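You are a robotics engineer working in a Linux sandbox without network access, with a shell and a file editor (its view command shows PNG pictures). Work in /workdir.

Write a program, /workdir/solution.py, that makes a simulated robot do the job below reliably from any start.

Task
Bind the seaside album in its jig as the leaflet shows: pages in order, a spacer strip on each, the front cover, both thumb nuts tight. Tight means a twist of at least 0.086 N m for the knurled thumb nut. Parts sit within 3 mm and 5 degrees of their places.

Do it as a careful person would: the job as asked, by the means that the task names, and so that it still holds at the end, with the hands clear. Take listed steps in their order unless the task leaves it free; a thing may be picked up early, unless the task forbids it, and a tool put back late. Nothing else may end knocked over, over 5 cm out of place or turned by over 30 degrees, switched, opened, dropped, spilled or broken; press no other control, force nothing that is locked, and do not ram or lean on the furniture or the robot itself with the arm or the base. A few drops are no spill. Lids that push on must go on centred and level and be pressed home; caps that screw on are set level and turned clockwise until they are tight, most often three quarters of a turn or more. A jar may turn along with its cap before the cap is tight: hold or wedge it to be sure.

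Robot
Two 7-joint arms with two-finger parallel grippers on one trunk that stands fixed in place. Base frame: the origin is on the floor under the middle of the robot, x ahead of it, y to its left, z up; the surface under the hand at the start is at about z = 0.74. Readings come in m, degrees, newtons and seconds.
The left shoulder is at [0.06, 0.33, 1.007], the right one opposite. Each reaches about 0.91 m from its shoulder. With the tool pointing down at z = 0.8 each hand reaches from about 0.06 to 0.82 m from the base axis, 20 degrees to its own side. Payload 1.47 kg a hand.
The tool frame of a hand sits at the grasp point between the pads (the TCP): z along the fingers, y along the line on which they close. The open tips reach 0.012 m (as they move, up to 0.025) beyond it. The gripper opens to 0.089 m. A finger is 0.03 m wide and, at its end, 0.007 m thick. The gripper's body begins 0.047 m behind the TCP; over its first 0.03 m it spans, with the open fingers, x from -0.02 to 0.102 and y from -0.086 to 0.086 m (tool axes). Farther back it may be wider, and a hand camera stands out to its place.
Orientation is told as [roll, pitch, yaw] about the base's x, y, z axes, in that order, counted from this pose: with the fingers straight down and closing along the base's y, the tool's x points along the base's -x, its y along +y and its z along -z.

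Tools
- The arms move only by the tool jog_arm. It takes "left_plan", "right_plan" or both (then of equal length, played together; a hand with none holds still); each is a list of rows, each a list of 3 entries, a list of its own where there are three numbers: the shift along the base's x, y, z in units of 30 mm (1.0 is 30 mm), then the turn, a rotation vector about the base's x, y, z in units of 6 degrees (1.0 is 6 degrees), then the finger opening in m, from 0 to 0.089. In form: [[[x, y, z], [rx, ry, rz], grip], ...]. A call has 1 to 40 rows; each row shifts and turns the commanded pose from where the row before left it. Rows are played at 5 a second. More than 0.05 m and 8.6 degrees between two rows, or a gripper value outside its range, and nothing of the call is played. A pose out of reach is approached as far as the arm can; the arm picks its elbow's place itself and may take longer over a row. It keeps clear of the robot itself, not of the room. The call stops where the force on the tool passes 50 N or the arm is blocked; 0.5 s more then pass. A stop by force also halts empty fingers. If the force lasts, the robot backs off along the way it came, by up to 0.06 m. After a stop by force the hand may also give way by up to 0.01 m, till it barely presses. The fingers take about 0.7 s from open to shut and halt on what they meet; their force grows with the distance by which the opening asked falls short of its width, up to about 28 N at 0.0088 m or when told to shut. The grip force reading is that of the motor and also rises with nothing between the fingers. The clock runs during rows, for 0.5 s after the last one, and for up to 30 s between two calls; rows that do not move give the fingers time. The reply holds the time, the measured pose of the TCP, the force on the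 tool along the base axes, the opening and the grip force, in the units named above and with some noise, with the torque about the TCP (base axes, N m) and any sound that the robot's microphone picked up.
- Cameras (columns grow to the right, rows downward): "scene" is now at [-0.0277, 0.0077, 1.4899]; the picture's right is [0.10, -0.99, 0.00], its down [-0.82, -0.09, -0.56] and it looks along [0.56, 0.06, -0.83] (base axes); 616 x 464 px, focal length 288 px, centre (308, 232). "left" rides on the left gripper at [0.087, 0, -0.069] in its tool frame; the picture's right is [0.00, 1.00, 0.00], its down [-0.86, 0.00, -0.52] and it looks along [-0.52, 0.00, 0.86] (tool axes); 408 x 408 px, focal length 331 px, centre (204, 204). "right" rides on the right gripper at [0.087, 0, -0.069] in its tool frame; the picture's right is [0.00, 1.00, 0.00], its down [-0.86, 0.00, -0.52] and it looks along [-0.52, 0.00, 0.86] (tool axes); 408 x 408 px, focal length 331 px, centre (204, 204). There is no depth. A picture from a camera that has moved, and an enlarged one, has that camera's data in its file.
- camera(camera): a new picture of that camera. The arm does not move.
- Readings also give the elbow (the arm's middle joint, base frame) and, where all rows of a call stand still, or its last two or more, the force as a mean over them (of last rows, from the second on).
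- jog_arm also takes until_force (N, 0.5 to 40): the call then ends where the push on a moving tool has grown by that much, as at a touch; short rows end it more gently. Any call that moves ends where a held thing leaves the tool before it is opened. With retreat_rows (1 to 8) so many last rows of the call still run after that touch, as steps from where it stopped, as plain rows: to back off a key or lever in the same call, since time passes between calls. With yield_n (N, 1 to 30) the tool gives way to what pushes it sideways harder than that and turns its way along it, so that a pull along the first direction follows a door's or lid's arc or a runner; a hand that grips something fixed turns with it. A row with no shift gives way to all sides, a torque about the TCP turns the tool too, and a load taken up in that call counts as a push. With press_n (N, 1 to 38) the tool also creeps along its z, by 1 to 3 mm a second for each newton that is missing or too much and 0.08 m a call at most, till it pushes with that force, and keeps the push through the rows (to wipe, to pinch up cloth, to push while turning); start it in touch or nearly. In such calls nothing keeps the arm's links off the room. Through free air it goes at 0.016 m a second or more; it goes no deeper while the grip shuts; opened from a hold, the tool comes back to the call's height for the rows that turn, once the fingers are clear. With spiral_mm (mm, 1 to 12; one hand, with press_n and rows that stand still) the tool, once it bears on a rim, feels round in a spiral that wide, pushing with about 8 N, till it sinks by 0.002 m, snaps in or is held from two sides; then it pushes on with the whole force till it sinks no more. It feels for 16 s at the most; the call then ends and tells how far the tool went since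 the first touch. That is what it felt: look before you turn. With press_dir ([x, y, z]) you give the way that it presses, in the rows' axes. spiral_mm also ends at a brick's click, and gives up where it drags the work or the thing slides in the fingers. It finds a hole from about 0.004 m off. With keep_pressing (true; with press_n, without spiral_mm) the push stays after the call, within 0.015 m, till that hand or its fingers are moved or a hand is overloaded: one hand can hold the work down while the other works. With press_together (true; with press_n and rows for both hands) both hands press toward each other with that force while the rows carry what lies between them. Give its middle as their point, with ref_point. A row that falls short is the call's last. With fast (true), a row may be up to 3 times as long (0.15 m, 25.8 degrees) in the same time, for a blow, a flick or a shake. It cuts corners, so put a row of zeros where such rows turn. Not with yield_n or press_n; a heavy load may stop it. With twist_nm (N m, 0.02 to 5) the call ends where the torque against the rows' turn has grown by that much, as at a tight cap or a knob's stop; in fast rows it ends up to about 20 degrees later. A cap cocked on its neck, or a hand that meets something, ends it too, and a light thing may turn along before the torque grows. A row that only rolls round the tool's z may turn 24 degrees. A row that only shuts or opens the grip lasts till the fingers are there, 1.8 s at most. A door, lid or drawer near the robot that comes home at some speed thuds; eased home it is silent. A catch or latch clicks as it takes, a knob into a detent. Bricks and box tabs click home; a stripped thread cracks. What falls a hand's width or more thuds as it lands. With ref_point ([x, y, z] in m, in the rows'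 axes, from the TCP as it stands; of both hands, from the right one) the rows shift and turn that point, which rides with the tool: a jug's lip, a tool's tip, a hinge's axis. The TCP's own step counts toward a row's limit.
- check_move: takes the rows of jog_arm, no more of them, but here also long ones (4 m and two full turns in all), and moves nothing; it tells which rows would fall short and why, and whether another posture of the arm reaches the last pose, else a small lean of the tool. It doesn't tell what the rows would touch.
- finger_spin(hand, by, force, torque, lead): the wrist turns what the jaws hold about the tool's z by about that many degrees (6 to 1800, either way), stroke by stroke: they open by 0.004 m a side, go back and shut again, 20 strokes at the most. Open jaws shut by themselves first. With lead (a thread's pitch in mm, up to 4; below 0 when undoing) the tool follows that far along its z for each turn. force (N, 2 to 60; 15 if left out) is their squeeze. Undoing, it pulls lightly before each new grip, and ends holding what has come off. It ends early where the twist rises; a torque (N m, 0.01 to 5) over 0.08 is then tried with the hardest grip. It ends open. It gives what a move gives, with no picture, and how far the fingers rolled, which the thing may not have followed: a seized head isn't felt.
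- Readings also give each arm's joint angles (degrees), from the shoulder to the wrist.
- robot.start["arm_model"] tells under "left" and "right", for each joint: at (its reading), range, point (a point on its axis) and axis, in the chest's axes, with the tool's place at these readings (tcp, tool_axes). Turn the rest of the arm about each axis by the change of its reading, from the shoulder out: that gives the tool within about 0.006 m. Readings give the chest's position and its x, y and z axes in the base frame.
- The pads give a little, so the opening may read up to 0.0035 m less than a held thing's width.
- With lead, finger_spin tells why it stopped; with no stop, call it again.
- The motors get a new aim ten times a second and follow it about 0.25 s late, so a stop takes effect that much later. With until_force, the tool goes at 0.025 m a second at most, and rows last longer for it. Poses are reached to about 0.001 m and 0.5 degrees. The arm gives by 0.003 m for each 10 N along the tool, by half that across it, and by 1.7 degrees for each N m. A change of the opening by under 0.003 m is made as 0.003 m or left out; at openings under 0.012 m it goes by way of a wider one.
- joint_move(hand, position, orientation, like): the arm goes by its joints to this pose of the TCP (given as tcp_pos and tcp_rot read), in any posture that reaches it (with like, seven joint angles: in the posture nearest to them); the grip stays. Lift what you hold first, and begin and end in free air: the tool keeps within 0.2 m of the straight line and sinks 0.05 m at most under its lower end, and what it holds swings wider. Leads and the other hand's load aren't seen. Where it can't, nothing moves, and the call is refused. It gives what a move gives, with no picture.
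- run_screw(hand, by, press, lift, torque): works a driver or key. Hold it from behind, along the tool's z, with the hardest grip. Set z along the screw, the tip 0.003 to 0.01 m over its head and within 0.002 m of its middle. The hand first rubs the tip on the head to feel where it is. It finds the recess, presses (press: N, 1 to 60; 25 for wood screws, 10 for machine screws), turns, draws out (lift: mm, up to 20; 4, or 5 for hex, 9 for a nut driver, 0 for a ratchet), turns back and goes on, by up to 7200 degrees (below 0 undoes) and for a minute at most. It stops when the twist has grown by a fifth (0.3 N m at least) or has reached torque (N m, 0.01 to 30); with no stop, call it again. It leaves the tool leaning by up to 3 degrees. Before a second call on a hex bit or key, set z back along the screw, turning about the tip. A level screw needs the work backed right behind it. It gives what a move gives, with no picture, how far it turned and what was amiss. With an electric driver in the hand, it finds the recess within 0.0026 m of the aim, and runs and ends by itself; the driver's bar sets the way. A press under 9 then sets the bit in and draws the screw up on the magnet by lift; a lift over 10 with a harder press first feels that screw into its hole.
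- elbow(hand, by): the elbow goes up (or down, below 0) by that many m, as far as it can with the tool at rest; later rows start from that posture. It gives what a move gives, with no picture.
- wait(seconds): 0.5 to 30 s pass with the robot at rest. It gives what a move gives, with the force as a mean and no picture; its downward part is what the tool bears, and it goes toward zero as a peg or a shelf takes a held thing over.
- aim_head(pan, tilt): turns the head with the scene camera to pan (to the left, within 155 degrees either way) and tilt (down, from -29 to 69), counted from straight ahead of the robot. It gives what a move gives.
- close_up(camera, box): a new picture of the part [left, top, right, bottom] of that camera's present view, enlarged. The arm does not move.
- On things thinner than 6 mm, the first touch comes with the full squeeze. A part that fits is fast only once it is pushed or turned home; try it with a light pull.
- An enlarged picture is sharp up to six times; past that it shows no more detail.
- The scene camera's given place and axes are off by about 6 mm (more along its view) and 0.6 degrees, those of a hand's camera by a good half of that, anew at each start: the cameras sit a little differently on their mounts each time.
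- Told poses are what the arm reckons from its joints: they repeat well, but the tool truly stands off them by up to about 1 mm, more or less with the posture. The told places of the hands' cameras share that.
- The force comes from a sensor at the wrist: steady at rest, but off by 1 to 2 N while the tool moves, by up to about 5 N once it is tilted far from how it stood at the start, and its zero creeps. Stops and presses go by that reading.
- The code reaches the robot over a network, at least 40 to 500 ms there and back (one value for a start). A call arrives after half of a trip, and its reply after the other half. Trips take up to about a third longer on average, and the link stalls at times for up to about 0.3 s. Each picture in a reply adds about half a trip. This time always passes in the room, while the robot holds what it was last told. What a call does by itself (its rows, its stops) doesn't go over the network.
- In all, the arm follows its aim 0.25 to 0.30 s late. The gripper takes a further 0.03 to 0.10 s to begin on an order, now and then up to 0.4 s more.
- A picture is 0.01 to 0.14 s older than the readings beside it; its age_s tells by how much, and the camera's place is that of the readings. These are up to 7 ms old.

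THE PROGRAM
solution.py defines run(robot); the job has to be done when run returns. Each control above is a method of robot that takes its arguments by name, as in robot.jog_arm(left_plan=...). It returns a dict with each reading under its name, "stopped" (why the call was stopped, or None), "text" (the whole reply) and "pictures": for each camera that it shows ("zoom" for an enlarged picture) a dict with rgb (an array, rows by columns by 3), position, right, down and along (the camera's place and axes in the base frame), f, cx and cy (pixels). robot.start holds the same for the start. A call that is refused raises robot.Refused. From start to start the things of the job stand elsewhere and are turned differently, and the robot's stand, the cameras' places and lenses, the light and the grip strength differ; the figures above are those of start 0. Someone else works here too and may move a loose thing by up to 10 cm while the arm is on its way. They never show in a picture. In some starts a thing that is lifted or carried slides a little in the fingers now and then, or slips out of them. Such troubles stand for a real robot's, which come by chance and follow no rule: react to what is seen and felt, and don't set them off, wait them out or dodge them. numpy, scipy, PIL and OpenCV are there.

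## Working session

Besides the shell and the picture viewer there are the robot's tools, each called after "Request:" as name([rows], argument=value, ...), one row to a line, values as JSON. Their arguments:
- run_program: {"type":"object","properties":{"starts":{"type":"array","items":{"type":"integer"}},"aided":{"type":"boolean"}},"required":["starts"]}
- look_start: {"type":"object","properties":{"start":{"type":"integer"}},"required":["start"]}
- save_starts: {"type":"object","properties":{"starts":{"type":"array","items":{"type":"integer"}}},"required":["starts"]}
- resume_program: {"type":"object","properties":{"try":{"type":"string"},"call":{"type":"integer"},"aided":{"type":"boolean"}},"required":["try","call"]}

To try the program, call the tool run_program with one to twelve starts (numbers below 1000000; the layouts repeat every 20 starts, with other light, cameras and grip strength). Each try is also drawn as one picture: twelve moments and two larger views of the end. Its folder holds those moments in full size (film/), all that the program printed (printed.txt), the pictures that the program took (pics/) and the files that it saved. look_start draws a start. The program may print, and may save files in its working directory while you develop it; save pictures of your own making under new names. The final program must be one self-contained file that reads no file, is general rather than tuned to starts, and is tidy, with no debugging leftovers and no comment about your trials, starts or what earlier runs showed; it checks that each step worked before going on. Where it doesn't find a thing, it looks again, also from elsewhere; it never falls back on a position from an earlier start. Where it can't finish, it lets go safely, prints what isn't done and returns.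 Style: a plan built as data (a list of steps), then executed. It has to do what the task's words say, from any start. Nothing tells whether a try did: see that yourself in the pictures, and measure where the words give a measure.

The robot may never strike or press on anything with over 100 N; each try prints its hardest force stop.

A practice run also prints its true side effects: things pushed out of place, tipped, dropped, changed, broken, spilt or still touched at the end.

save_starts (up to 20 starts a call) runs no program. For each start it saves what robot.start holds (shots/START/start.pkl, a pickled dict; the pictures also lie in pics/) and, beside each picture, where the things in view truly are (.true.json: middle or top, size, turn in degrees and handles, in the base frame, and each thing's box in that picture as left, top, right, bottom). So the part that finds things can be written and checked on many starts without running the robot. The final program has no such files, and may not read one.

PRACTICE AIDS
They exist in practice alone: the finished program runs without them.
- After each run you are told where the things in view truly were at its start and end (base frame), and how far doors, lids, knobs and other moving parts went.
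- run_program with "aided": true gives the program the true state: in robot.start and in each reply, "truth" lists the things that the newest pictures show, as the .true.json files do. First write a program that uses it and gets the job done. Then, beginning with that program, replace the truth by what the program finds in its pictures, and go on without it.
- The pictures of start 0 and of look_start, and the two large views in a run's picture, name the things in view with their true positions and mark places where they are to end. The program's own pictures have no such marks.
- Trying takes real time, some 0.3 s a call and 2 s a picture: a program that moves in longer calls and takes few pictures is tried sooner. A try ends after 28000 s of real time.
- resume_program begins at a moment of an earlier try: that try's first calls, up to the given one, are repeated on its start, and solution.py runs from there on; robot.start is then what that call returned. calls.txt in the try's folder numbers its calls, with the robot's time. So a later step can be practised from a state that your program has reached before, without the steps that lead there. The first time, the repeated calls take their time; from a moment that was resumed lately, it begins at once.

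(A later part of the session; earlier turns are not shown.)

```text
truly, at the end (base frame, m): whale album page middle [0.4, -0.139, 0.825], turned 90.0 degrees; spacer strip middle [0.42, 0.22, 0.762], turned -90.0 degrees; seahorse album page middle [0.4, -0.051, 0.825], turned 90.0 degrees; spacer strip middle [0.42, 0.272, 0.762], turned -90.0 degrees; octopus album page middle [0.4, -0.183, 0.825], turned 90.0 degrees; spacer strip middle [0.42, 0.324, 0.762], turned -90.0 degrees; compass album page middle [0.4, -0.095, 0.825], turned 90.0 degrees; spacer strip middle [0.42, 0.376, 0.762], turned -90.0 degrees; album front cover middle [0.4, -0.231, 0.828], turned -3.0 degrees; knurled thumb nut middle [0.295, 0.24, 0.755], turned 90.0 degrees; knurled thumb nut middle [0.295, 0.32, 0.755], turned 90.0 degrees; album back cover middle [0.4, 0.08, 0.792], turned -90.0 degrees; album project board middle [0.38, 0.08, 0.76], turned -90.0 degrees; cotton cloth middle [0.548, 0.619, 0.759], its own corners [[0.619, 0.731, 0.755], [0.523, 0.695, 0.741], [0.414, 0.687, 0.741], [0.594, 0.513, 0.741]], 31% lying open; album leaflet middle [0.661, 0.046, 0.873], turned -88.0 degrees
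8026] r=[0.0, -0.1, 179.9] F=[-0.1, 0.2, 0.6] T=[-0.03, -0.01, 0.0] w=0.0 g=22.2 q=[-7, 2, -22, 34, 2, 32, -30] {'seconds': 0.5}  
17 jog_a l t=23.5 p=[0.3294, 0.1851, 0.7897] r=[0.0, -0.1, 179.9] F=[-0.2, -0.2, 0.2] T=[0.02, -0.03, 0.0] w=0.0 g=22.9 q=[-8, -10, -22, 18, -8, 28, -22]   
18 jog_a l t=27.9 p=[0.33, 0.1853, 0.7735] r=[0.0, -0.1, 179.9] F=[0.0, -0.2, 0.3] T=[0.04, 0.0, -0.01] w=0.0 g=22.9 q=[-7, -6, -22, 18, -6, 24, -24] {'until_force': 4} STOP stopped in row 19 (left hand): touch 
19 wait l t=29.0 p=[0.3301, 0.1852, 0.7735] r=[0.0, -0.1, 179.9] F=[0.1, -0.1, 0.4] T=[0.02, 0.0, 0.0] w=0.0 g=21.8 q=[-7, -6, -22, 18, -6, 24, -24] {'seconds': 0.5}  
20 jog_a l t=30.6 p=[0.3294, 0.1848, 0.88] r=[0.0, -0.1, 179.9] F=[0.0, -0.2, 0.0] T=[0.02, -0.01, -0.01] w=0.0 g=22.7 q=[-10, -27, -18, 24, -11, 50, -20]   
21 jog_a l t=32.2 p=[0.3293, 0.1849, 0.88] r=[0.0, -0.1, 179.9] F=[0.0, -0.3, 0.0] T=[0.04, 0.0, 0.0] w=0.0878 g=0.1 q=[-10, -27, -18, 24, -11, 50, -20]   
22 jog_a l t=34.3 p=[0.4196, 0.3004, 0.9597] r=[0.0, -0.1, 179.9] F=[-0.2, -0.4, 0.2] T=[0.05, -0.03, -0.01] w=0.0878 g=0.1 q=[0, -21, -5, 41, -2, 62, -3]   
23 camera left 
24 jog_a l t=36.3 p=[0.4198, 0.2201, 0.8394] r=[0.0, 0.1, -180.0] F=[0.0, -0.1, 0.1] T=[0.01, -0.01, 0.0] w=0.0878 g=0.0 q=[-4, -6, -13, 33, -2, 39, -16]   
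25 close_up left [80, 64, 324, 308]
26 jog_a l t=38.6 p=[0.3096, 0.2803, 0.9392] r=[0.1, 0.2, -179.9] F=[0.0, 0.0, 0.3] T=[0.01, -0.01, 0.0] w=0.0878 g=0.0 q=[-4, -44, -6, 22, -5, 66, -7]   
27 camera left 
28 camera left 
29 jog_a l t=40.7 p=[0.2948, 0.2401, 0.8398] r=[0.0, 0.1, -180.0] F=[0.0, 0.0, 0.5] T=[0.0, 0.0, 0.0] w=0.0878 g=0.1 q=[-10, -34, -13, 10, -11, 44, -13]   
30 close_up left [154, 152, 250, 248]
31 jog_a l t=43.3 p=[0.3395, 0.4405, 0.9597] r=[0.1, 0.1, -179.9] F=[-0.2, -0.1, 0.1] T=[0.02, -0.03, 0.0] w=0.0878 g=0.1 q=[9, -34, 11, 32, 7, 66, 15]   
32 camera scene 
33 close_up scene [237, 72, 421, 210]
34 joint r t=46.0 p=[0.3693, 0.1462, 0.9598] r=[0.0, 0.1, -0.2] F=[-0.1, -0.2, 0.1] T=[0.04, -0.02, 0.0] w=0.0889 g=0.0 q=[66, 20, -10, 87, 4, 68, -125] dq=2   
35 close_up right [147, 128, 261, 242]
36 jog_a r t=48.8 p=[0.3707, -0.121, 0.96] r=[0.0, -0.1, 0.2] F=[-0.2, 0.1, -0.2] T=[-0.01, -0.02, -0.01] w=0.0889 g=0.0 q=[53, -19, -17, 44, -6, 62, -141]   
37 camera right 
38 jog_a r t=50.2 p=[0.3305, -0.1607, 0.9592] r=[0.0, -0.2, 0.2] F=[0.0, -0.1, -0.1] T=[0.01, 0.01, 0.0] w=0.0889 g=0.0 q=[52, -31, -18, 34, -10, 64, -139]   
39 camera right 
cpu 1.8

start 87: the program ran to its end; ended at 59 s after 39 calls; force stops 0; side effects: none; picture: runs/011_start87/film.png
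truly, at the start (base frame, m): whale album page middle [0.4, -0.19, 0.825], turned 90.0 degrees; spacer strip middle [0.42, 0.17, 0.762], turned -90.0 degrees; seahorse album page middle [0.4, -0.102, 0.825], turned 90.0 degrees; spacer strip middle [0.42, 0.222, 0.762], turned -90.0 degrees; octopus album page middle [0.4, -0.234, 0.825], turned 90.0 degrees; spacer strip middle [0.42, 0.274, 0.762], turned -90.0 degrees; compass album page middle [0.4, -0.146, 0.825], turned 90.0 degrees; spacer strip middle [0.42, 0.326, 0.762], turned -90.0 degrees; album front cover middle [0.4, -0.281, 0.828], turned -3.0 degrees; knurled thumb nut middle [0.295, 0.19, 0.755], turned 90.0 degrees; knurled thumb nut middle [0.294, 0.28, 0.755], turned 75.0 degrees; album back cover middle [0.4, 0.03, 0.792], turned -90.0 degrees; album project board middle [0.38, 0.03, 0.76], turned -90.0 degrees; album leaflet middle [0.658, 0.047, 0.873], turned -91.0 degrees
truly, at the end (base frame, m): whale album page middle [0.4, -0.189, 0.825], turned 90.0 degrees; spacer strip middle [0.42, 0.17, 0.762], turned -90.0 degrees; seahorse album page middle [0.4, -0.101, 0.825], turned 90.0 degrees; spacer strip middle [0.42, 0.222, 0.762], turned -90.0 degrees; octopus album page middle [0.4, -0.233, 0.825], turned 90.0 degrees; spacer strip middle [0.42, 0.274, 0.762], turned -90.0 degrees; compass album page middle [0.4, -0.145, 0.825], turned 90.0 degrees; spacer strip middle [0.42, 0.326, 0.762], turned -90.0 degrees; album front cover middle [0.4, -0.281, 0.828], turned -3.0 degrees; knurled thumb nut middle [0.295, 0.19, 0.755], turned 90.0 degrees; knurled thumb nut middle [0.294, 0.28, 0.755], turned 75.0 degrees; album back cover middle [0.4, 0.03, 0.792], turned -90.0 degrees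; album project board middle [0.38, 0.03, 0.76], turned -90.0 degrees; cotton cloth middle [0.548, 0.569, 0.759], its own corners [[0.619, 0.681, 0.755], [0.523, 0.645, 0.741], [0.414, 0.637, 0.741], [0.594, 0.463, 0.741]], 31% lying open; album leaflet middle [0.658, 0.047, 0.873], turned -91.0 degrees
 180.0] F=[0.0, 0.0, 0.4] T=[0.01, -0.01, 0.0] w=0.0 g=21.8 q=[-15, 6, -20, 40, 4, 33, -38] {'seconds': 0.5}  
17 jog_a l t=25.2 p=[0.3291, 0.1353, 0.7896] r=[0.0, -0.1, -180.0] F=[-0.5, 0.0, 0.0] T=[0.0, -0.07, 0.01] w=0.0 g=22.6 q=[-15, -5, -22, 23, -4, 28, -33]   
18 jog_a l t=29.6 p=[0.3296, 0.1352, 0.7734] r=[0.0, -0.1, -180.0] F=[0.0, -0.3, -0.2] T=[0.04, 0.01, 0.0] w=0.0 g=22.9 q=[-14, -1, -22, 23, -1, 24, -35] {'until_force': 4} STOP stopped in row 19 (left hand): touch 
19 wait l t=30.8 p=[0.3297, 0.1351, 0.7734] r=[0.0, -0.1, -180.0] F=[0.0, -0.3, -0.2] T=[0.05, 0.02, 0.0] w=0.0 g=22.9 q=[-14, -1, -22, 23, -1, 24, -35] {'seconds': 0.5}  
20 jog_a l t=32.5 p=[0.3308, 0.1351, 0.8805] r=[0.0, 0.0, -180.0] F=[-0.1, -0.2, 0.0] T=[0.05, -0.01, 0.0] w=0.0 g=22.7 q=[-16, -20, -19, 28, -9, 48, -29]   
21 jog_a l t=34.2 p=[0.3309, 0.1351, 0.8804] r=[0.0, -0.1, -180.0] F=[-0.2, -0.2, 0.0] T=[0.04, -0.02, 0.0] w=0.0876 g=0.0 q=[-16, -20, -19, 28, -9, 48, -29]   
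22 jog_a l t=36.4 p=[0.4208, 0.251, 0.9605] r=[0.0, -0.1, -180.0] F=[0.1, -0.1, -0.4] T=[0.01, 0.03, -0.01] w=0.0876 g=0.1 q=[-7, -19, -5, 43, -2, 62, -11]   
23 camera left 
24 jog_a l t=38.7 p=[0.4204, 0.1695, 0.8404] r=[0.0, -0.1, 180.0] F=[-0.5, 0.1, -0.1] T=[-0.02, -0.05, 0.0] w=0.0876 g=0.1 q=[-11, -2, -13, 37, -1, 40, -23]   
25 close_up left [82, 67, 323, 308]
26 jog_a l t=41.2 p=[0.3105, 0.2303, 0.9401] r=[0.0, 0.0, -180.0] F=[0.1, -0.2, 0.2] T=[0.04, 0.02, 0.0] w=0.0876 g=0.0 q=[-13, -41, -8, 24, -6, 65, -16]   
27 camera left 
28 camera left 
29 jog_a l t=43.7 p=[0.2952, 0.1904, 0.8403] r=[-0.1, -0.1, 180.0] F=[0.0, 0.0, -0.1] T=[0.0, 0.02, 0.0] w=0.0876 g=0.1 q=[-17, -28, -16, 15, -11, 42, -23]   
30 close_up left [157, 154, 253, 250]
31 jog_a l t=46.6 p=[0.3401, 0.3909, 0.9607] r=[0.0, -0.1, -179.9] F=[0.2, 0.1, 0.2] T=[-0.03, 0.03, -0.01] w=0.0876 g=0.0 q=[2, -37, 9, 30, 6, 67, 7]   
32 camera scene 
33 close_up scene [185, 60, 394, 217]
34 joint r t=53.7 p=[0.3697, 0.0959, 0.9599] r=[0.1, -0.2, 0.0] F=[-0.3, -0.3, -0.1] T=[0.04, -0.05, 0.0] w=0.0888 g=0.1 q=[3, 19, 58, 76, -18, 66, -114] dq=1   
35 close_up right [148, 125, 262, 239]
36 jog_a r t=56.8 p=[0.3698, -0.1698, 0.96] r=[-0.2, 0.2, -0.1] F=[-0.3, -0.1, 0.2] T=[0.01, -0.03, 0.0] w=0.0888 g=0.0 q=[-10, -28, 33, 40, 16, 65, -167]   
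37 camera right 
38 jog_a r t=58.4 p=[0.3294, -0.2096, 0.9599] r=[-0.2, 0.2, -0.1] F=[-0.6, 0.0, 0.2] T=[0.01, -0.08, 0.0] w=0.0888 g=0.0 q=[-1, -38, 22, 31, 14, 68, -169]   
39 camera right 
cpu 1.9

start 110: the program crashed; ended at 50 s after 33 calls; force stops 0; side effects: none; picture: runs/011_start110/film.png
truly, at the start (base frame, m): whale album page middle [0.65, -0.19, 0.825], turned 90.0 degrees; spacer strip middle [0.67, 0.17, 0.762], turned -90.0 degrees; seahorse album page middle [0.65, -0.102, 0.825], turned 90.0 degrees; spacer strip middle [0.67, 0.222, 0.762], turned -90.0 degrees; octopus album page middle [0.65, -0.234, 0.825], turned 90.0 degrees; spacer strip middle [0.67, 0.274, 0.762], turned -90.0 degrees; compass album page middle [0.65, -0.146, 0.825], turned 90.0 degrees; spacer strip middle [0.67, 0.326, 0.762], turned -90.0 degrees; album front cover middle [0.65, -0.279, 0.828], turned 90.0 degrees; knurled thumb nut middle [0.563, 0.184, 0.755], turned -48.0 degrees; knurled thumb nut middle [0.545, 0.27, 0.755], turned 90.0 degrees; album back cover middle [0.65, 0.03, 0.792], turned -90.0 degrees
truly, at the end (base frame, m): whale album page middle [0.65, -0.189, 0.825], turned 90.0 degrees; spacer strip middle [0.67, 0.17, 0.762], turned -90.0 degrees; seahorse album page middle [0.65, -0.101, 0.825], turned 90.0 degrees; spacer strip middle [0.67, 0.222, 0.762], turned -90.0 degrees; octopus album page middle [0.65, -0.233, 0.825], turned 90.0 degrees; spacer strip middle [0.67, 0.274, 0.762], turned -90.0 degrees; compass album page middle [0.65, -0.145, 0.825], turned 90.0 degrees; spacer strip middle [0.67, 0.326, 0.762], turned -90.0 degrees; album front cover middle [0.65, -0.281, 0.828], turned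 -3.0 degrees; knurled thumb nut middle [0.563, 0.184, 0.755], turned -48.0 degrees; knurled thumb nut middle [0.545, 0.27, 0.755], turned 90.0 degrees; cotton cloth middle [0.798, 0.569, 0.759], its own corners [[0.869, 0.681, 0.755], [0.773, 0.645, 0.741], [0.664, 0.637, 0.741], [0.844, 0.463, 0.741]], 31% lying open; album back cover middle [0.65, 0.03, 0.792], turned -90.0 degrees; album project board middle [0.63, 0.03, 0.76], turned -90.0 degrees
8, 74, -29, 48, -2]   
18 jog_a l t=31.1 p=[0.5796, 0.1348, 0.7735] r=[-0.2, -0.2, -179.7] F=[-0.2, -0.1, 0.4] T=[0.01, -0.03, 0.0] w=0.0 g=23.0 q=[-53, 38, 36, 74, -30, 46, -1] {'until_force': 4} STOP stopped in row 18 (left hand): touch 
19 wait l t=32.4 p=[0.5796, 0.1347, 0.7735] r=[-0.2, -0.2, -179.7] F=[-0.2, -0.1, 0.3] T=[0.02, -0.03, 0.01] w=0.0 g=22.5 q=[-53, 38, 36, 74, -30, 46, -1] {'seconds': 0.5}  
20 jog_a l t=34.1 p=[0.5802, 0.1345, 0.8801] r=[-0.1, 0.1, 179.9] F=[-0.4, -0.3, -0.1] T=[0.05, -0.07, 0.01] w=0.0 g=22.7 q=[-56, 27, 42, 77, -21, 58, -7]   
21 jog_a l t=35.9 p=[0.5801, 0.1349, 0.8797] r=[0.2, 0.1, 179.9] F=[-0.3, -0.2, -0.2] T=[0.03, -0.05, 0.0] w=0.0877 g=0.1 q=[-56, 27, 41, 76, -21, 57, -6]   
22 jog_a l t=38.1 p=[0.67, 0.2499, 0.9594] r=[0.2, 0.0, 179.8] F=[-0.2, 0.0, 0.1] T=[0.0, -0.04, 0.01] w=0.0877 g=0.1 q=[-37, 36, 42, 102, -24, 76, 6]   
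23 camera left 
24 jog_a l t=40.5 p=[0.6701, 0.1704, 0.8397] r=[0.1, 0.0, 179.8] F=[-0.2, -0.2, 0.1] T=[0.03, -0.03, 0.0] w=0.0877 g=0.1 q=[-42, 45, 38, 97, -29, 62, 2]   
25 close_up left [82, 60, 327, 305]
26 jog_a l t=43.2 p=[0.5603, 0.2301, 0.9392] r=[0.2, 0.1, 179.9] F=[-0.2, -0.3, 0.1] T=[0.05, -0.03, 0.0] w=0.0877 g=0.0 q=[-57, 13, 49, 70, -12, 61, -3]   
27 camera left 
28 camera left 
29 jog_a l t=45.8 p=[0.5631, 0.1842, 0.8396] r=[0.1, 0.0, 179.9] F=[-0.2, -0.2, 0.1] T=[0.02, -0.03, 0.01] w=0.0877 g=0.0 q=[-56, 26, 43, 66, -23, 49, 0]   
30 close_up left [156, 150, 253, 247]
31 jog_a l t=48.9 p=[0.5904, 0.3906, 0.9598] r=[0.2, 0.1, 179.9] F=[-0.1, -0.3, 0.0] T=[0.04, -0.01, 0.0] w=0.0877 g=0.0 q=[-39, 19, 52, 78, -16, 67, 18]   
32 camera scene 
33 close_up scene [243, 116, 383, 221]
cpu 1.5
Traceback (most recent call last):
  File "solution.py", line 495, in run
    try: _run(_Log(robot))
         ~~~~^^^^^^^^^^^^^
  File "solution.py", line 452, in run
    R.glide(B@hand_down((-.03,.066,.96),0)); R.look(posts,.012)
    ~~~~~~~^^^^^^^^^^^^^^^^^^^^^^^^^^^^^^^^
  File "solution.py", line 382, in glide
    self.reach(poses[-1], onward)
    ~~~~~~~~~~^^^^^^^^^^^^^^^^^^^
  File "solution.py", line 375, in reach
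    raise Trouble(f"the {self.side} arm finds no free way to {goal[:3, 3].round(3)}")
<run_path>.Trouble: the right arm finds no free way to [0.62  0.096 0.96 ]

start 131: the program crashed; ended at 58 s after 33 calls; force stops 0; side effects: none; picture: runs/011_start131/film.png
truly, at the start (base frame, m): whale album page middle [0.55, -0.09, 0.825], turned 90.0 degrees; spacer strip middle [0.57, 0.27, 0.762], turned -90.0 degrees; seahorse album page middle [0.55, -0.002, 0.825], turned 90.0 degrees; spacer strip middle [0.57, 0.322, 0.762], turned -90.0 degrees; octopus album page middle [0.55, -0.134, 0.825], turned 90.0 degrees; spacer strip middle [0.57, 0.374, 0.762], turned -90.0 degrees; compass album page middle [0.55, -0.046, 0.825], turned 90.0 degrees; spacer strip middle [0.57, 0.426, 0.762], turned -90.0 degrees; album front cover middle [0.55, -0.179, 0.828], turned 90.0 degrees; knurled thumb nut middle [0.429, 0.297, 0.755], turned 91.0 degrees; knurled thumb nut middle [0.445, 0.37, 0.755], turned 90.0 degrees; album back cover middle [0.55, 0.13, 0.792], turned -90.0 degrees; album project board middle [0.53, 0.13, 0.76], turned -90.0 degrees; album leaflet middle [0.809, 0.13, 0.873], turned -90.0 degrees
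truly, at the end (base frame, m): whale album page middle [0.55, -0.089, 0.825], turned 90.0 degrees; spacer strip middle [0.57, 0.27, 0.762], turned -90.0 degrees; seahorse album page middle [0.55, -0.001, 0.825], turned 90.0 degrees; spacer strip middle [0.57, 0.322, 0.762], turned -90.0 degrees; octopus album page middle [0.55, -0.133, 0.825], turned 90.0 degrees; spacer strip middle [0.57, 0.374, 0.762], turned -90.0 degrees; compass album page middle [0.55, -0.045, 0.825], turned 90.0 degrees; spacer strip middle [0.57, 0.426, 0.762], turned -90.0 degrees; album front cover middle [0.55, -0.181, 0.828], turned -3.0 degrees; knurled thumb nut middle [0.429, 0.297, 0.755], turned 91.0 degrees; knurled thumb nut middle [0.445, 0.37, 0.755], turned 90.0 degrees; cotton cloth middle [0.698, 0.669, 0.759], its own corners [[0.769, 0.781, 0.755], [0.673, 0.745, 0.741], [0.564, 0.737, 0.741], [0.744, 0.563, 0.741]], 31% lying open; album back cover middle [0.55, 0.13, 0.792], turned -90.0 degrees; album project board middle [0.53, 0.13, 0.76], turned -90.0 degrees
-38, 12, 24, 43, -9, 32, -6]   
18 jog_a l t=35.3 p=[0.4801, 0.2346, 0.7734] r=[-0.1, 0.0, -179.9] F=[-0.2, -0.3, 0.4] T=[0.05, -0.02, 0.0] w=0.0 g=22.7 q=[-37, 14, 23, 43, -11, 30, -5] {'until_force': 4} STOP stopped in row 19 (left hand): touch 
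19 wait l t=36.8 p=[0.4801, 0.2346, 0.7734] r=[-0.1, 0.0, -180.0] F=[-0.2, -0.2, 0.3] T=[0.03, 0.0, 0.0] w=0.0 g=22.3 q=[-37, 14, 23, 43, -11, 30, -5] {'seconds': 0.5}  
20 jog_a l t=38.7 p=[0.4797, 0.236, 0.8802] r=[-0.1, 0.1, -179.9] F=[0.1, -0.2, -0.3] T=[0.03, 0.01, 0.01] w=0.0 g=22.3 q=[-38, -1, 25, 47, 1, 48, -13]   
21 jog_a l t=40.6 p=[0.4798, 0.2359, 0.8799] r=[-0.1, 0.0, -179.9] F=[0.0, -0.2, -0.1] T=[0.03, 0.0, 0.01] w=0.0878 g=0.1 q=[-38, -1, 25, 47, 0, 48, -13]   
22 jog_a l t=43.0 p=[0.5699, 0.3511, 0.9603] r=[-0.1, 0.0, -179.9] F=[0.1, 0.3, -0.3] T=[-0.05, 0.01, 0.01] w=0.0878 g=0.1 q=[-27, 9, 32, 72, -5, 64, 6]   
23 camera left 
24 jog_a l t=45.9 p=[0.5696, 0.2707, 0.84] r=[-0.1, 0.0, -180.0] F=[0.1, -0.2, -0.2] T=[0.03, 0.02, 0.0] w=0.0878 g=0.0 q=[-33, 20, 28, 63, -12, 46, 2]   
25 close_up left [80, 61, 324, 305]
26 jog_a l t=49.0 p=[0.4599, 0.3305, 0.9402] r=[-0.1, 0.1, -179.9] F=[0.4, -0.4, 0.0] T=[0.06, 0.05, 0.01] w=0.0878 g=0.1 q=[-32, -14, 31, 46, 8, 58, -7]   
27 camera left 
28 camera left 
29 jog_a l t=52.9 p=[0.4283, 0.2971, 0.8398] r=[-0.1, 0.0, -179.9] F=[0.0, -0.1, 0.0] T=[0.03, 0.01, 0.01] w=0.0878 g=0.2 q=[-33, -8, 28, 32, 6, 39, -10]   
30 close_up left [153, 150, 250, 247]
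31 jog_a l t=56.5 p=[0.4895, 0.4909, 0.9601] r=[-0.1, 0.0, -179.9] F=[0.3, -0.2, -0.2] T=[0.03, 0.05, 0.01] w=0.0878 g=0.1 q=[-22, -2, 42, 60, 2, 62, 19]   
32 camera scene 
33 close_up scene [237, 95, 401, 219]
cpu 1.4
Traceback (most recent call last):
  File "solution.py", line 495, in run
    try: _run(_Log(robot))
         ~~~~^^^^^^^^^^^^^
  File "solution.py", line 452, in run
    R.glide(B@hand_down((-.03,.066,.96),0)); R.look(posts,.012)
    ~~~~~~~^^^^^^^^^^^^^^^^^^^^^^^^^^^^^^^^
  File "solution.py", line 382, in glide
    self.reach(poses[-1], onward)
    ~~~~~~~~~~^^^^^^^^^^^^^^^^^^^
  File "solution.py", line 375, in reach
    raise Trouble(f"the {self.side} arm finds no free way to {goal[:3, 3].round(3)}")
<run_path>.Trouble: the right arm finds no free way to [0.52  0.196 0.96 ]

start 155: the program ran to its end; ended at 56 s after 39 calls; force stops 0; side effects: none; picture: runs/011_start155/film.png
truly, at the start (base frame, m): whale album page middle [0.65, -0.19, 0.825], turned 90.0 degrees; spacer strip middle [0.67, 0.17, 0.762], turned -90.0 degrees; seahorse album page middle [0.65, -0.102, 0.825], turned 90.0 degrees; spacer strip middle [0.67, 0.222, 0.762], turned -90.0 degrees; octopus album page middle [0.65, -0.234, 0.825], turned 90.0 degrees; spacer strip middle [0.67, 0.274, 0.762], turned -90.0 degrees; compass album page middle [0.65, -0.146, 0.825], turned 90.0 degrees; spacer strip middle [0.67, 0.326, 0.762], turned -90.0 degrees; album front cover middle [0.65, -0.279, 0.828], turned 90.0 degrees; knurled thumb nut middle [0.559, 0.175, 0.755], turned -103.0 degrees; knurled thumb nut middle [0.545, 0.27, 0.755], turned 90.0 degrees; album back cover middle [0.65, 0.03, 0.792], turned -90.0 degrees; album project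 board middle [0.63, 0.03, 0.76], turned -90.0 degrees
truly, at the end (base frame, m): whale album page middle [0.65, -0.189, 0.825], turned 90.0 degrees; spacer strip middle [0.67, 0.17, 0.762], turned -90.0 degrees; seahorse album page middle [0.65, -0.101, 0.825], turned 90.0 degrees; spacer strip middle [0.67, 0.222, 0.762], turned -90.0 degrees; octopus album page middle [0.65, -0.233, 0.825], turned 90.0 degrees; spacer strip middle [0.67, 0.274, 0.762], turned -90.0 degrees; compass album page middle [0.65, -0.145, 0.825], turned 90.0 degrees; spacer strip middle [0.67, 0.326, 0.762], turned -90.0 degrees; album front cover middle [0.65, -0.281, 0.828], turned -4.0 degrees; knurled thumb nut middle [0.559, 0.175, 0.755], turned -103.0 degrees; knurled thumb nut middle [0.545, 0.27, 0.755], turned 90.0 degrees; album back cover middle [0.65, 0.03, 0.792], turned -90.0 degrees; album project board middle [0.63, 0.03, 0.76], turned -90.0 degrees; cotton cloth middle [0.798, 0.569, 0.759], its own corners [[0.869, 0.681, 0.755], [0.773, 0.645, 0.741], [0.664, 0.637, 0.741], [0.844, 0.463, 0.741]], 31% lying open; album leaflet middle [0.912, 0.034, 0.873], turned -90.0 degrees
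5, 0.8022] r=[0.1, 0.0, 180.0] F=[0.0, -0.2, 0.7] T=[0.04, 0.03, 0.0] w=0.0 g=16.9 q=[-44, 47, 31, 97, -27, 58, -7] {'seconds': 0.5}  
17 jog_a l t=24.6 p=[0.5796, 0.1354, 0.7896] r=[0.0, 0.0, 180.0] F=[0.2, -0.5, 0.1] T=[0.07, 0.02, 0.0] w=0.0 g=16.5 q=[-50, 34, 33, 73, -25, 46, -4]   
18 jog_a l t=29.2 p=[0.5798, 0.1348, 0.7732] r=[0.1, 0.0, 180.0] F=[0.4, 0.0, 0.6] T=[0.01, 0.04, -0.01] w=0.0 g=16.5 q=[-49, 36, 31, 73, -26, 44, -3] {'until_force': 4} STOP stopped in row 20 (left hand): touch 
19 wait l t=30.3 p=[0.5799, 0.1348, 0.7732] r=[0.1, 0.0, 180.0] F=[-0.1, -0.1, 0.4] T=[0.03, 0.0, 0.0] w=0.0 g=16.7 q=[-49, 36, 31, 73, -26, 44, -3] {'seconds': 0.5}  
20 jog_a l t=32.0 p=[0.5797, 0.1356, 0.8799] r=[-0.3, 0.1, 180.0] F=[-0.3, 0.0, 0.0] T=[0.0, -0.04, 0.0] w=0.0 g=17.1 q=[-52, 25, 36, 76, -17, 57, -9]   
21 jog_a l t=33.9 p=[0.5796, 0.1351, 0.8803] r=[-0.4, 0.1, 180.0] F=[-0.1, -0.2, -0.2] T=[0.03, -0.02, -0.01] w=0.0876 g=0.0 q=[-52, 25, 36, 76, -17, 57, -9]   
22 jog_a l t=35.9 p=[0.6698, 0.2507, 0.9597] r=[-0.4, 0.0, 179.9] F=[0.0, -0.3, 0.3] T=[0.06, -0.02, 0.0] w=0.0876 g=0.1 q=[-34, 34, 38, 102, -20, 75, 4]   
23 camera left 
24 jog_a l t=38.1 p=[0.6702, 0.1704, 0.8394] r=[-0.4, 0.1, 179.9] F=[0.0, -0.3, 0.0] T=[0.04, 0.0, 0.01] w=0.0876 g=0.1 q=[-39, 44, 34, 97, -25, 61, -1]   
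25 close_up left [85, 62, 329, 306]
26 jog_a l t=40.4 p=[0.5596, 0.2307, 0.9401] r=[-0.2, 0.0, 180.0] F=[0.3, -0.1, -0.1] T=[0.02, 0.05, 0.0] w=0.0876 g=0.0 q=[-51, 12, 43, 70, -9, 61, -5]   
27 camera left 
28 camera left 
29 jog_a l t=42.6 p=[0.559, 0.1752, 0.8401] r=[-0.2, 0.0, 180.0] F=[0.0, -0.3, -0.2] T=[0.04, -0.01, 0.0] w=0.0876 g=0.1 q=[-52, 24, 38, 66, -19, 49, -4]   
30 close_up left [158, 150, 254, 246]
31 jog_a l t=45.6 p=[0.5893, 0.3901, 0.9603] r=[-0.2, 0.0, 180.0] F=[-0.2, -0.3, 0.1] T=[0.04, -0.03, 0.0] w=0.0876 g=0.0 q=[-36, 17, 48, 78, -14, 66, 16]   
32 camera scene 
33 close_up scene [227, 78, 389, 200]
34 jog_a r t=51.3 p=[0.6149, 0.0838, 0.9622] r=[0.0, 0.0, -0.3] F=[0.0, -0.1, -0.1] T=[0.01, -0.01, 0.0] w=0.0888 g=0.1 q=[44, 63, -34, 157, 31, 97, -149]   
35 close_up right [163, 129, 275, 241]
36 joint r t=53.8 p=[0.6193, -0.1694, 0.9612] r=[-0.1, 0.1, 0.0] F=[-0.2, -0.2, -0.1] T=[0.03, -0.02, 0.0] w=0.0888 g=0.0 q=[22, 22, -7, 91, 3, 69, -166] dq=0   
37 camera right 
38 jog_a r t=56.1 p=[0.5807, -0.2107, 0.9586] r=[-0.1, 0.0, 0.1] F=[-0.1, -0.1, 0.0] T=[0.02, 0.0, 0.0] w=0.0888 g=0.0 q=[20, 13, -8, 77, 2, 65, -169]   
39 camera right 
cpu 1.8

start 178: the program ran to its end; ended at 57 s after 40 calls; force stops 0; side effects: none; picture: runs/011_start178/film.png
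truly, at the start (base frame, m): whale album page middle [0.5, -0.29, 0.825], turned 90.0 degrees; spacer strip middle [0.52, 0.07, 0.762], turned -90.0 degrees; seahorse album page middle [0.5, -0.202, 0.825], turned 90.0 degrees; spacer strip middle [0.52, 0.122, 0.762], turned -90.0 degrees; octopus album page middle [0.5, -0.334, 0.825], turned 90.0 degrees; spacer strip middle [0.52, 0.174, 0.762], turned -90.0 degrees; compass album page middle [0.5, -0.246, 0.825], turned 90.0 degrees; spacer strip middle [0.52, 0.226, 0.762], turned -90.0 degrees; album front cover middle [0.5, -0.381, 0.828], turned -3.0 degrees; knurled thumb nut middle [0.395, 0.09, 0.755], turned 90.0 degrees; knurled thumb nut middle [0.395, 0.17, 0.755], turned 90.0 degrees; album back cover middle [0.5, -0.07, 0.792], turned -90.0 degrees; album project board middle [0.48, -0.07, 0.76], turned -90.0 degrees; album leaflet middle [0.756, -0.081, 0.873], turned -91.0 degrees
truly, at the end (base frame, m): whale album page middle [0.5, -0.289, 0.825], turned 90.0 degrees; spacer strip middle [0.52, 0.07, 0.762], turned -90.0 degrees; seahorse album page middle [0.5, -0.201, 0.825], turned 90.0 degrees; spacer strip middle [0.52, 0.122, 0.762], turned -90.0 degrees; octopus album page middle [0.5, -0.333, 0.825], turned 90.0 degrees; spacer strip middle [0.52, 0.174, 0.762], turned -90.0 degrees; compass album page middle [0.5, -0.245, 0.825], turned 90.0 degrees; spacer strip middle [0.52, 0.226, 0.762], turned -90.0 degrees; album front cover middle [0.5, -0.381, 0.828], turned -3.0 degrees; knurled thumb nut middle [0.395, 0.09, 0.755], turned 90.0 degrees; knurled thumb nut middle [0.395, 0.17, 0.755], turned 90.0 degrees; album back cover middle [0.5, -0.07, 0.792], turned -90.0 degrees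; album project board middle [0.48, -0.07, 0.76], turned -90.0 degrees; cotton cloth middle [0.648, 0.469, 0.759], its own corners [[0.72, 0.581, 0.755], [0.623, 0.545, 0.741], [0.514, 0.537, 0.741], [0.694, 0.363, 0.741]], 31% lying open; album leaflet middle [0.756, -0.081, 0.873], turned -91.0 degrees
356, 0.7898] r=[-0.1, -0.1, 179.9] F=[-0.2, 0.1, 0.3] T=[-0.02, -0.02, 0.01] w=0.0 g=23.4 q=[-46, 17, 7, 52, -4, 35, -36]   
18 jog_a l t=28.0 p=[0.4299, 0.0353, 0.7736] r=[-0.1, 0.0, 179.9] F=[-0.2, 0.0, 0.7] T=[0.01, -0.02, 0.01] w=0.0 g=22.4 q=[-45, 20, 7, 52, -4, 33, -36] {'until_force': 4} STOP stopped in row 20 (left hand): touch 
19 wait l t=29.1 p=[0.43, 0.0353, 0.7736] r=[-0.1, 0.0, 179.9] F=[-0.3, 0.1, 0.5] T=[0.01, -0.01, 0.0] w=0.0 g=23.1 q=[-45, 20, 7, 52, -4, 33, -36] {'seconds': 0.5}  
20 jog_a l t=30.7 p=[0.4297, 0.0351, 0.8802] r=[0.0, 0.0, 179.9] F=[-0.1, 0.0, 0.0] T=[0.0, -0.01, 0.01] w=0.0 g=22.4 q=[-46, 7, 7, 56, -1, 49, -38]   
21 jog_a l t=32.3 p=[0.4297, 0.035, 0.8801] r=[-0.1, -0.1, -179.6] F=[-0.1, 0.1, 0.0] T=[-0.02, -0.02, 0.0] w=0.088 g=0.1 q=[-46, 7, 7, 56, -1, 49, -38]   
22 jog_a l t=34.4 p=[0.5198, 0.15, 0.9595] r=[0.1, 0.0, -179.7] F=[-0.3, 0.0, -0.1] T=[0.0, -0.05, 0.0] w=0.088 g=0.0 q=[-35, 5, 14, 68, -2, 63, -20]   
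23 camera left 
24 jog_a l t=36.4 p=[0.5196, 0.0704, 0.8391] r=[0.0, 0.0, -179.8] F=[-0.3, 0.2, 0.3] T=[-0.04, -0.04, 0.0] w=0.088 g=0.2 q=[-38, 20, 10, 67, -4, 47, -27]   
25 close_up left [83, 60, 329, 306]
26 jog_a l t=38.6 p=[0.4093, 0.1303, 0.9399] r=[0.0, 0.0, -179.8] F=[0.0, 0.2, -0.1] T=[-0.03, 0.0, 0.0] w=0.088 g=0.1 q=[-39, -11, 9, 47, 2, 58, -32]   
27 camera left 
28 camera left 
29 jog_a l t=40.8 p=[0.3945, 0.0904, 0.8402] r=[0.0, 0.0, -179.8] F=[-0.1, 0.2, 0.2] T=[-0.03, -0.01, 0.0] w=0.088 g=0.1 q=[-41, 1, 6, 41, 0, 40, -36]   
30 close_up left [157, 149, 254, 246]
31 jog_a l t=43.4 p=[0.4392, 0.2905, 0.9599] r=[0.1, 0.0, -179.7] F=[-0.1, 0.0, 0.1] T=[0.0, -0.01, 0.0] w=0.088 g=0.1 q=[-31, -18, 23, 45, 8, 62, -13]   
32 camera scene 
33 close_up scene [187, 75, 383, 223]
34 joint r t=50.3 p=[0.4697, -0.0039, 0.9595] r=[-0.1, 0.0, 0.0] F=[-0.3, -0.1, 0.0] T=[0.01, -0.05, 0.01] w=0.0888 g=0.0 q=[-12, 18, 56, 75, -16, 66, -130] dq=0   
35 close_up right [145, 124, 260, 239]
36 joint r t=53.0 p=[0.581, -0.1956, 1.2569] r=[15.6, -42.4, -27.1] F=[2.1, -0.7, -2.0] T=[0.07, 0.01, 0.06] w=0.0888 g=0.1 q=[-1, -15, 18, 76, -14, 50, -136] dq=1   
37 joint r t=55.6 p=[0.4701, -0.2697, 0.9604] r=[0.2, 0.0, -0.1] F=[0.4, 0.0, 0.0] T=[0.01, 0.07, 0.01] w=0.0888 g=0.1 q=[40, -12, -30, 51, -6, 61, -166] dq=1   
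38 camera right 
39 jog_a r t=57.2 p=[0.4301, -0.3107, 0.9594] r=[-0.3, -0.1, 0.1] F=[0.2, 0.4, 0.1] T=[-0.07, 0.04, -0.01] w=0.0888 g=0.1 q=[36, -22, -30, 43, -12, 63, -166]   
40 camera right 
cpu 1.8

start 194: the program ran to its end; ended at 59 s after 39 calls; force stops 0; side effects: none; picture: runs/011_start194/film.png
truly, at the start (base frame, m): whale album page middle [0.5, -0.19, 0.825], turned 90.0 degrees; spacer strip middle [0.52, 0.17, 0.762], turned -90.0 degrees; seahorse album page middle [0.5, -0.102, 0.825], turned 90.0 degrees; spacer strip middle [0.52, 0.222, 0.762], turned -90.0 degrees; octopus album page middle [0.5, -0.234, 0.825], turned 90.0 degrees; spacer strip middle [0.52, 0.274, 0.762], turned -90.0 degrees; compass album page middle [0.5, -0.146, 0.825], turned 90.0 degrees; spacer strip middle [0.52, 0.326, 0.762], turned -90.0 degrees; album front cover middle [0.5, -0.279, 0.828], turned 90.0 degrees; knurled thumb nut middle [0.424, 0.181, 0.755], turned -49.0 degrees; knurled thumb nut middle [0.409, 0.269, 0.755], turned -134.0 degrees; album back cover middle [0.5, 0.03, 0.792], turned -90.0 degrees; album project board middle [0.48, 0.03, 0.76], turned -90.0 degrees
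truly, at the end (base frame, m): whale album page middle [0.5, -0.189, 0.825], turned 90.0 degrees; spacer strip middle [0.52, 0.17, 0.762], turned -90.0 degrees; seahorse album page middle [0.5, -0.101, 0.825], turned 90.0 degrees; spacer strip middle [0.52, 0.222, 0.762], turned -90.0 degrees; octopus album page middle [0.5, -0.233, 0.825], turned 90.0 degrees; spacer strip middle [0.52, 0.274, 0.762], turned -90.0 degrees; compass album page middle [0.5, -0.145, 0.825], turned 90.0 degrees; spacer strip middle [0.52, 0.326, 0.762], turned -90.0 degrees; album front cover middle [0.5, -0.281, 0.828], turned -3.0 degrees; knurled thumb nut middle [0.424, 0.181, 0.755], turned -49.0 degrees; knurled thumb nut middle [0.409, 0.269, 0.755], turned -134.0 degrees; album back cover middle [0.5, 0.03, 0.792], turned -90.0 degrees; album project board middle [0.48, 0.03, 0.76], turned -90.0 degrees; cotton cloth middle [0.648, 0.569, 0.759], its own corners [[0.719, 0.681, 0.755], [0.623, 0.645, 0.741], [0.514, 0.637, 0.741], [0.694, 0.463, 0.741]], 31% lying open; album leaflet middle [0.763, 0.004, 0.873], turned -90.0 degrees
it l t=22.4 p=[0.4999, 0.0961, 0.8021] r=[0.0, 0.2, 180.0] F=[0.1, -0.1, 0.5] T=[0.0, 0.0, 0.01] w=0.0 g=22.2 q=[-44, 20, 16, 58, -9, 39, -22] {'seconds': 0.5}  
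17 jog_a l t=25.1 p=[0.4294, 0.1358, 0.7894] r=[0.1, -0.1, 180.0] F=[0.0, 0.1, 0.2] T=[-0.01, 0.0, 0.0] w=0.0 g=22.4 q=[-44, 9, 16, 40, -5, 32, -24]   
18 jog_a l t=29.7 p=[0.4303, 0.135, 0.7732] r=[0.1, -0.1, 179.9] F=[-0.2, -0.2, 0.3] T=[0.03, -0.03, 0.0] w=0.0 g=22.6 q=[-44, 12, 15, 40, -7, 29, -23] {'until_force': 4} STOP stopped in row 19 (left hand): touch 
19 wait l t=30.8 p=[0.4303, 0.135, 0.7732] r=[0.1, -0.1, 180.0] F=[-0.2, -0.1, 0.1] T=[0.02, -0.04, 0.0] w=0.0 g=22.4 q=[-44, 12, 15, 40, -7, 29, -23] {'seconds': 0.5}  
20 jog_a l t=32.5 p=[0.4291, 0.1355, 0.8803] r=[0.1, -0.1, 180.0] F=[0.4, -0.1, 0.0] T=[0.01, 0.06, 0.0] w=0.0 g=22.0 q=[-44, -3, 16, 44, 1, 47, -28]   
21 jog_a l t=34.2 p=[0.4292, 0.1354, 0.8802] r=[0.1, -0.1, 180.0] F=[0.3, 0.0, 0.0] T=[0.0, 0.04, 0.0] w=0.088 g=0.1 q=[-44, -3, 16, 44, 1, 47, -28]   
22 jog_a l t=36.4 p=[0.5194, 0.2512, 0.9597] r=[0.1, -0.1, 180.0] F=[0.0, -0.2, 0.1] T=[0.04, -0.01, 0.01] w=0.088 g=0.0 q=[-34, 0, 24, 62, 0, 62, -10]   
23 camera left 
24 jog_a l t=38.6 p=[0.519, 0.1709, 0.8393] r=[-0.1, 0.1, 180.0] F=[0.3, -0.2, 0.1] T=[0.03, 0.03, 0.0] w=0.088 g=0.1 q=[-37, 14, 19, 57, -6, 44, -15]   
25 close_up left [83, 59, 330, 306]
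26 jog_a l t=41.0 p=[0.4095, 0.2312, 0.94] r=[-0.1, 0.1, 180.0] F=[0.3, -0.1, 0.0] T=[0.01, 0.04, 0.0] w=0.088 g=0.0 q=[-38, -20, 21, 39, 9, 59, -23]   
27 camera left 
28 camera left 
29 jog_a l t=43.4 p=[0.4233, 0.1813, 0.8396] r=[-0.1, 0.1, 180.0] F=[0.2, -0.1, 0.1] T=[0.01, 0.03, 0.0] w=0.088 g=0.0 q=[-42, -3, 20, 37, 2, 39, -24]   
30 close_up left [157, 149, 254, 246]
31 jog_a l t=46.5 p=[0.4396, 0.3902, 0.9592] r=[-0.1, 0.1, 180.0] F=[0.0, 0.0, 0.1] T=[0.0, -0.01, 0.0] w=0.088 g=0.1 q=[-28, -19, 34, 46, 12, 62, -1]   
32 camera scene 
33 close_up scene [249, 110, 395, 220]
34 joint r t=53.6 p=[0.4702, 0.096, 0.9597] r=[0.0, 0.2, -0.2] F=[0.1, -0.3, 0.4] T=[0.06, 0.0, 0.0] w=0.0887 g=0.1 q=[22, 27, 31, 94, -14, 71, -125] dq=3   
35 close_up right [146, 124, 261, 239]
36 jog_a r t=56.6 p=[0.4699, -0.1709, 0.9601] r=[0.0, 0.0, 0.2] F=[0.2, -0.2, 0.1] T=[0.03, 0.03, -0.01] w=0.0887 g=0.0 q=[-1, -6, 22, 56, 2, 61, -161]   
37 camera right 
38 jog_a r t=58.2 p=[0.4299, -0.2106, 0.9599] r=[0.0, -0.1, 0.1] F=[0.1, -0.2, 0.0] T=[0.03, 0.02, 0.0] w=0.0887 g=0.1 q=[-2, -16, 18, 46, 6, 61, -167]   
39 camera right 
cpu 1.8

start 217: the program crashed; ended at 47 s after 33 calls; force stops 0; side effects: none; picture: runs/011_start217/film.png
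truly, at the start (base frame, m): whale album page middle [0.55, -0.09, 0.825], turned 90.0 degrees; spacer strip middle [0.57, 0.27, 0.762], turned -90.0 degrees; seahorse album page middle [0.55, -0.002, 0.825], turned 90.0 degrees; spacer strip middle [0.57, 0.322, 0.762], turned -90.0 degrees; octopus album page middle [0.55, -0.134, 0.825], turned 90.0 degrees; spacer strip middle [0.57, 0.374, 0.762], turned -90.0 degrees; compass album page middle [0.55, -0.046, 0.825], turned 90.0 degrees; spacer strip middle [0.57, 0.426, 0.762], turned -90.0 degrees; album front cover middle [0.55, -0.179, 0.828], turned 90.0 degrees; knurled thumb nut middle [0.464, 0.306, 0.755], turned -107.0 degrees; knurled thumb nut middle [0.445, 0.37, 0.755], turned 90.0 degrees; album back cover middle [0.55, 0.13, 0.792], turned -90.0 degrees; album project board middle [0.53, 0.13, 0.76], turned -90.0 degrees
truly, at the end (base frame, m): whale album page middle [0.55, -0.089, 0.825], turned 90.0 degrees; spacer strip middle [0.57, 0.27, 0.762], turned -90.0 degrees; seahorse album page middle [0.55, -0.001, 0.825], turned 90.0 degrees; spacer strip middle [0.57, 0.322, 0.762], turned -90.0 degrees; octopus album page middle [0.55, -0.133, 0.825], turned 90.0 degrees; spacer strip middle [0.57, 0.374, 0.762], turned -90.0 degrees; compass album page middle [0.55, -0.045, 0.825], turned 90.0 degrees; spacer strip middle [0.57, 0.426, 0.762], turned -90.0 degrees; album front cover middle [0.55, -0.181, 0.828], turned -3.0 degrees; knurled thumb nut middle [0.464, 0.306, 0.755], turned -107.0 degrees; knurled thumb nut middle [0.445, 0.37, 0.755], turned 90.0 degrees; cotton cloth middle [0.698, 0.669, 0.759], its own corners [[0.769, 0.781, 0.755], [0.673, 0.745, 0.741], [0.564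, 0.737, 0.741], [0.744, 0.563, 0.741]], 31% lying open; album back cover middle [0.55, 0.13, 0.792], turned -90.0 degrees; album project board middle [0.53, 0.13, 0.76], turned -90.0 degrees
, 0.0] w=0.0 g=22.8 q=[-57, 15, 44, 44, -19, 34, 1]   
18 jog_a l t=29.6 p=[0.4802, 0.2349, 0.7735] r=[0.0, -0.2, 180.0] F=[-0.4, 0.0, 0.7] T=[-0.02, -0.04, 0.01] w=0.0 g=22.7 q=[-55, 18, 41, 44, -22, 32, 4] {'until_force': 4} STOP stopped in row 19 (left hand): touch 
19 wait l t=30.8 p=[0.4803, 0.2349, 0.7735] r=[0.0, -0.2, 180.0] F=[-0.3, 0.1, 0.6] T=[-0.01, -0.04, 0.01] w=0.0 g=23.0 q=[-55, 18, 41, 44, -22, 32, 4] {'seconds': 0.5}  
20 jog_a l t=32.4 p=[0.48, 0.2351, 0.88] r=[0.1, 0.1, 180.0] F=[-0.1, 0.0, 0.3] T=[0.0, 0.0, 0.0] w=0.0 g=22.8 q=[-61, -1, 48, 47, 1, 47, -13]   
21 jog_a l t=34.1 p=[0.4802, 0.235, 0.8799] r=[0.1, 0.1, 180.0] F=[-0.1, -0.1, 0.2] T=[0.02, 0.0, 0.0] w=0.0875 g=0.0 q=[-61, -1, 48, 47, 1, 48, -13]   
22 jog_a l t=36.2 p=[0.5704, 0.3504, 0.9597] r=[0.1, 0.1, 180.0] F=[0.0, 0.0, 0.4] T=[-0.01, 0.01, 0.01] w=0.0875 g=0.0 q=[-49, 14, 55, 72, -13, 65, 11]   
23 camera left 
24 jog_a l t=38.5 p=[0.5695, 0.2705, 0.8393] r=[0.1, 0.1, 180.0] F=[0.1, 0.1, 0.1] T=[-0.02, 0.02, 0.0] w=0.0875 g=0.0 q=[-49, 24, 45, 64, -23, 48, 9]   
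25 close_up left [84, 61, 329, 306]
26 jog_a l t=41.0 p=[0.4603, 0.3303, 0.9394] r=[0.1, 0.1, 180.0] F=[-0.3, 0.0, 0.3] T=[0.0, -0.03, 0.0] w=0.0875 g=0.1 q=[-55, -19, 52, 47, 17, 60, -14]   
27 camera left 
28 camera left 
29 jog_a l t=43.4 p=[0.4639, 0.306, 0.84] r=[0.1, 0.0, 180.0] F=[-0.2, 0.3, 0.0] T=[-0.04, -0.01, 0.0] w=0.0875 g=0.0 q=[-61, -1, 58, 39, 1, 40, -4]   
30 close_up left [157, 150, 253, 246]
31 jog_a l t=46.2 p=[0.4906, 0.4906, 0.9603] r=[0.2, 0.1, 180.0] F=[0.0, -0.2, 0.3] T=[0.04, 0.01, 0.0] w=0.0875 g=0.0 q=[-53, -5, 72, 60, 5, 62, 17]   
32 camera scene 
33 close_up scene [230, 113, 375, 222]
cpu 1.4
Traceback (most recent call last):
  File "solution.py", line 495, in run
    try: _run(_Log(robot))
         ~~~~^^^^^^^^^^^^^
  File "solution.py", line 452, in run
    R.glide(B@hand_down((-.03,.066,.96),0)); R.look(posts,.012)
    ~~~~~~~^^^^^^^^^^^^^^^^^^^^^^^^^^^^^^^^
  File "solution.py", line 382, in glide
    self.reach(poses[-1], onward)
    ~~~~~~~~~~^^^^^^^^^^^^^^^^^^^
  File "solution.py", line 375, in reach
    raise Trouble(f"the {self.side} arm finds no free way to {goal[:3, 3].round(3)}")
<run_path>.Trouble: the right arm finds no free way to [0.52  0.196 0.96 ]
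```

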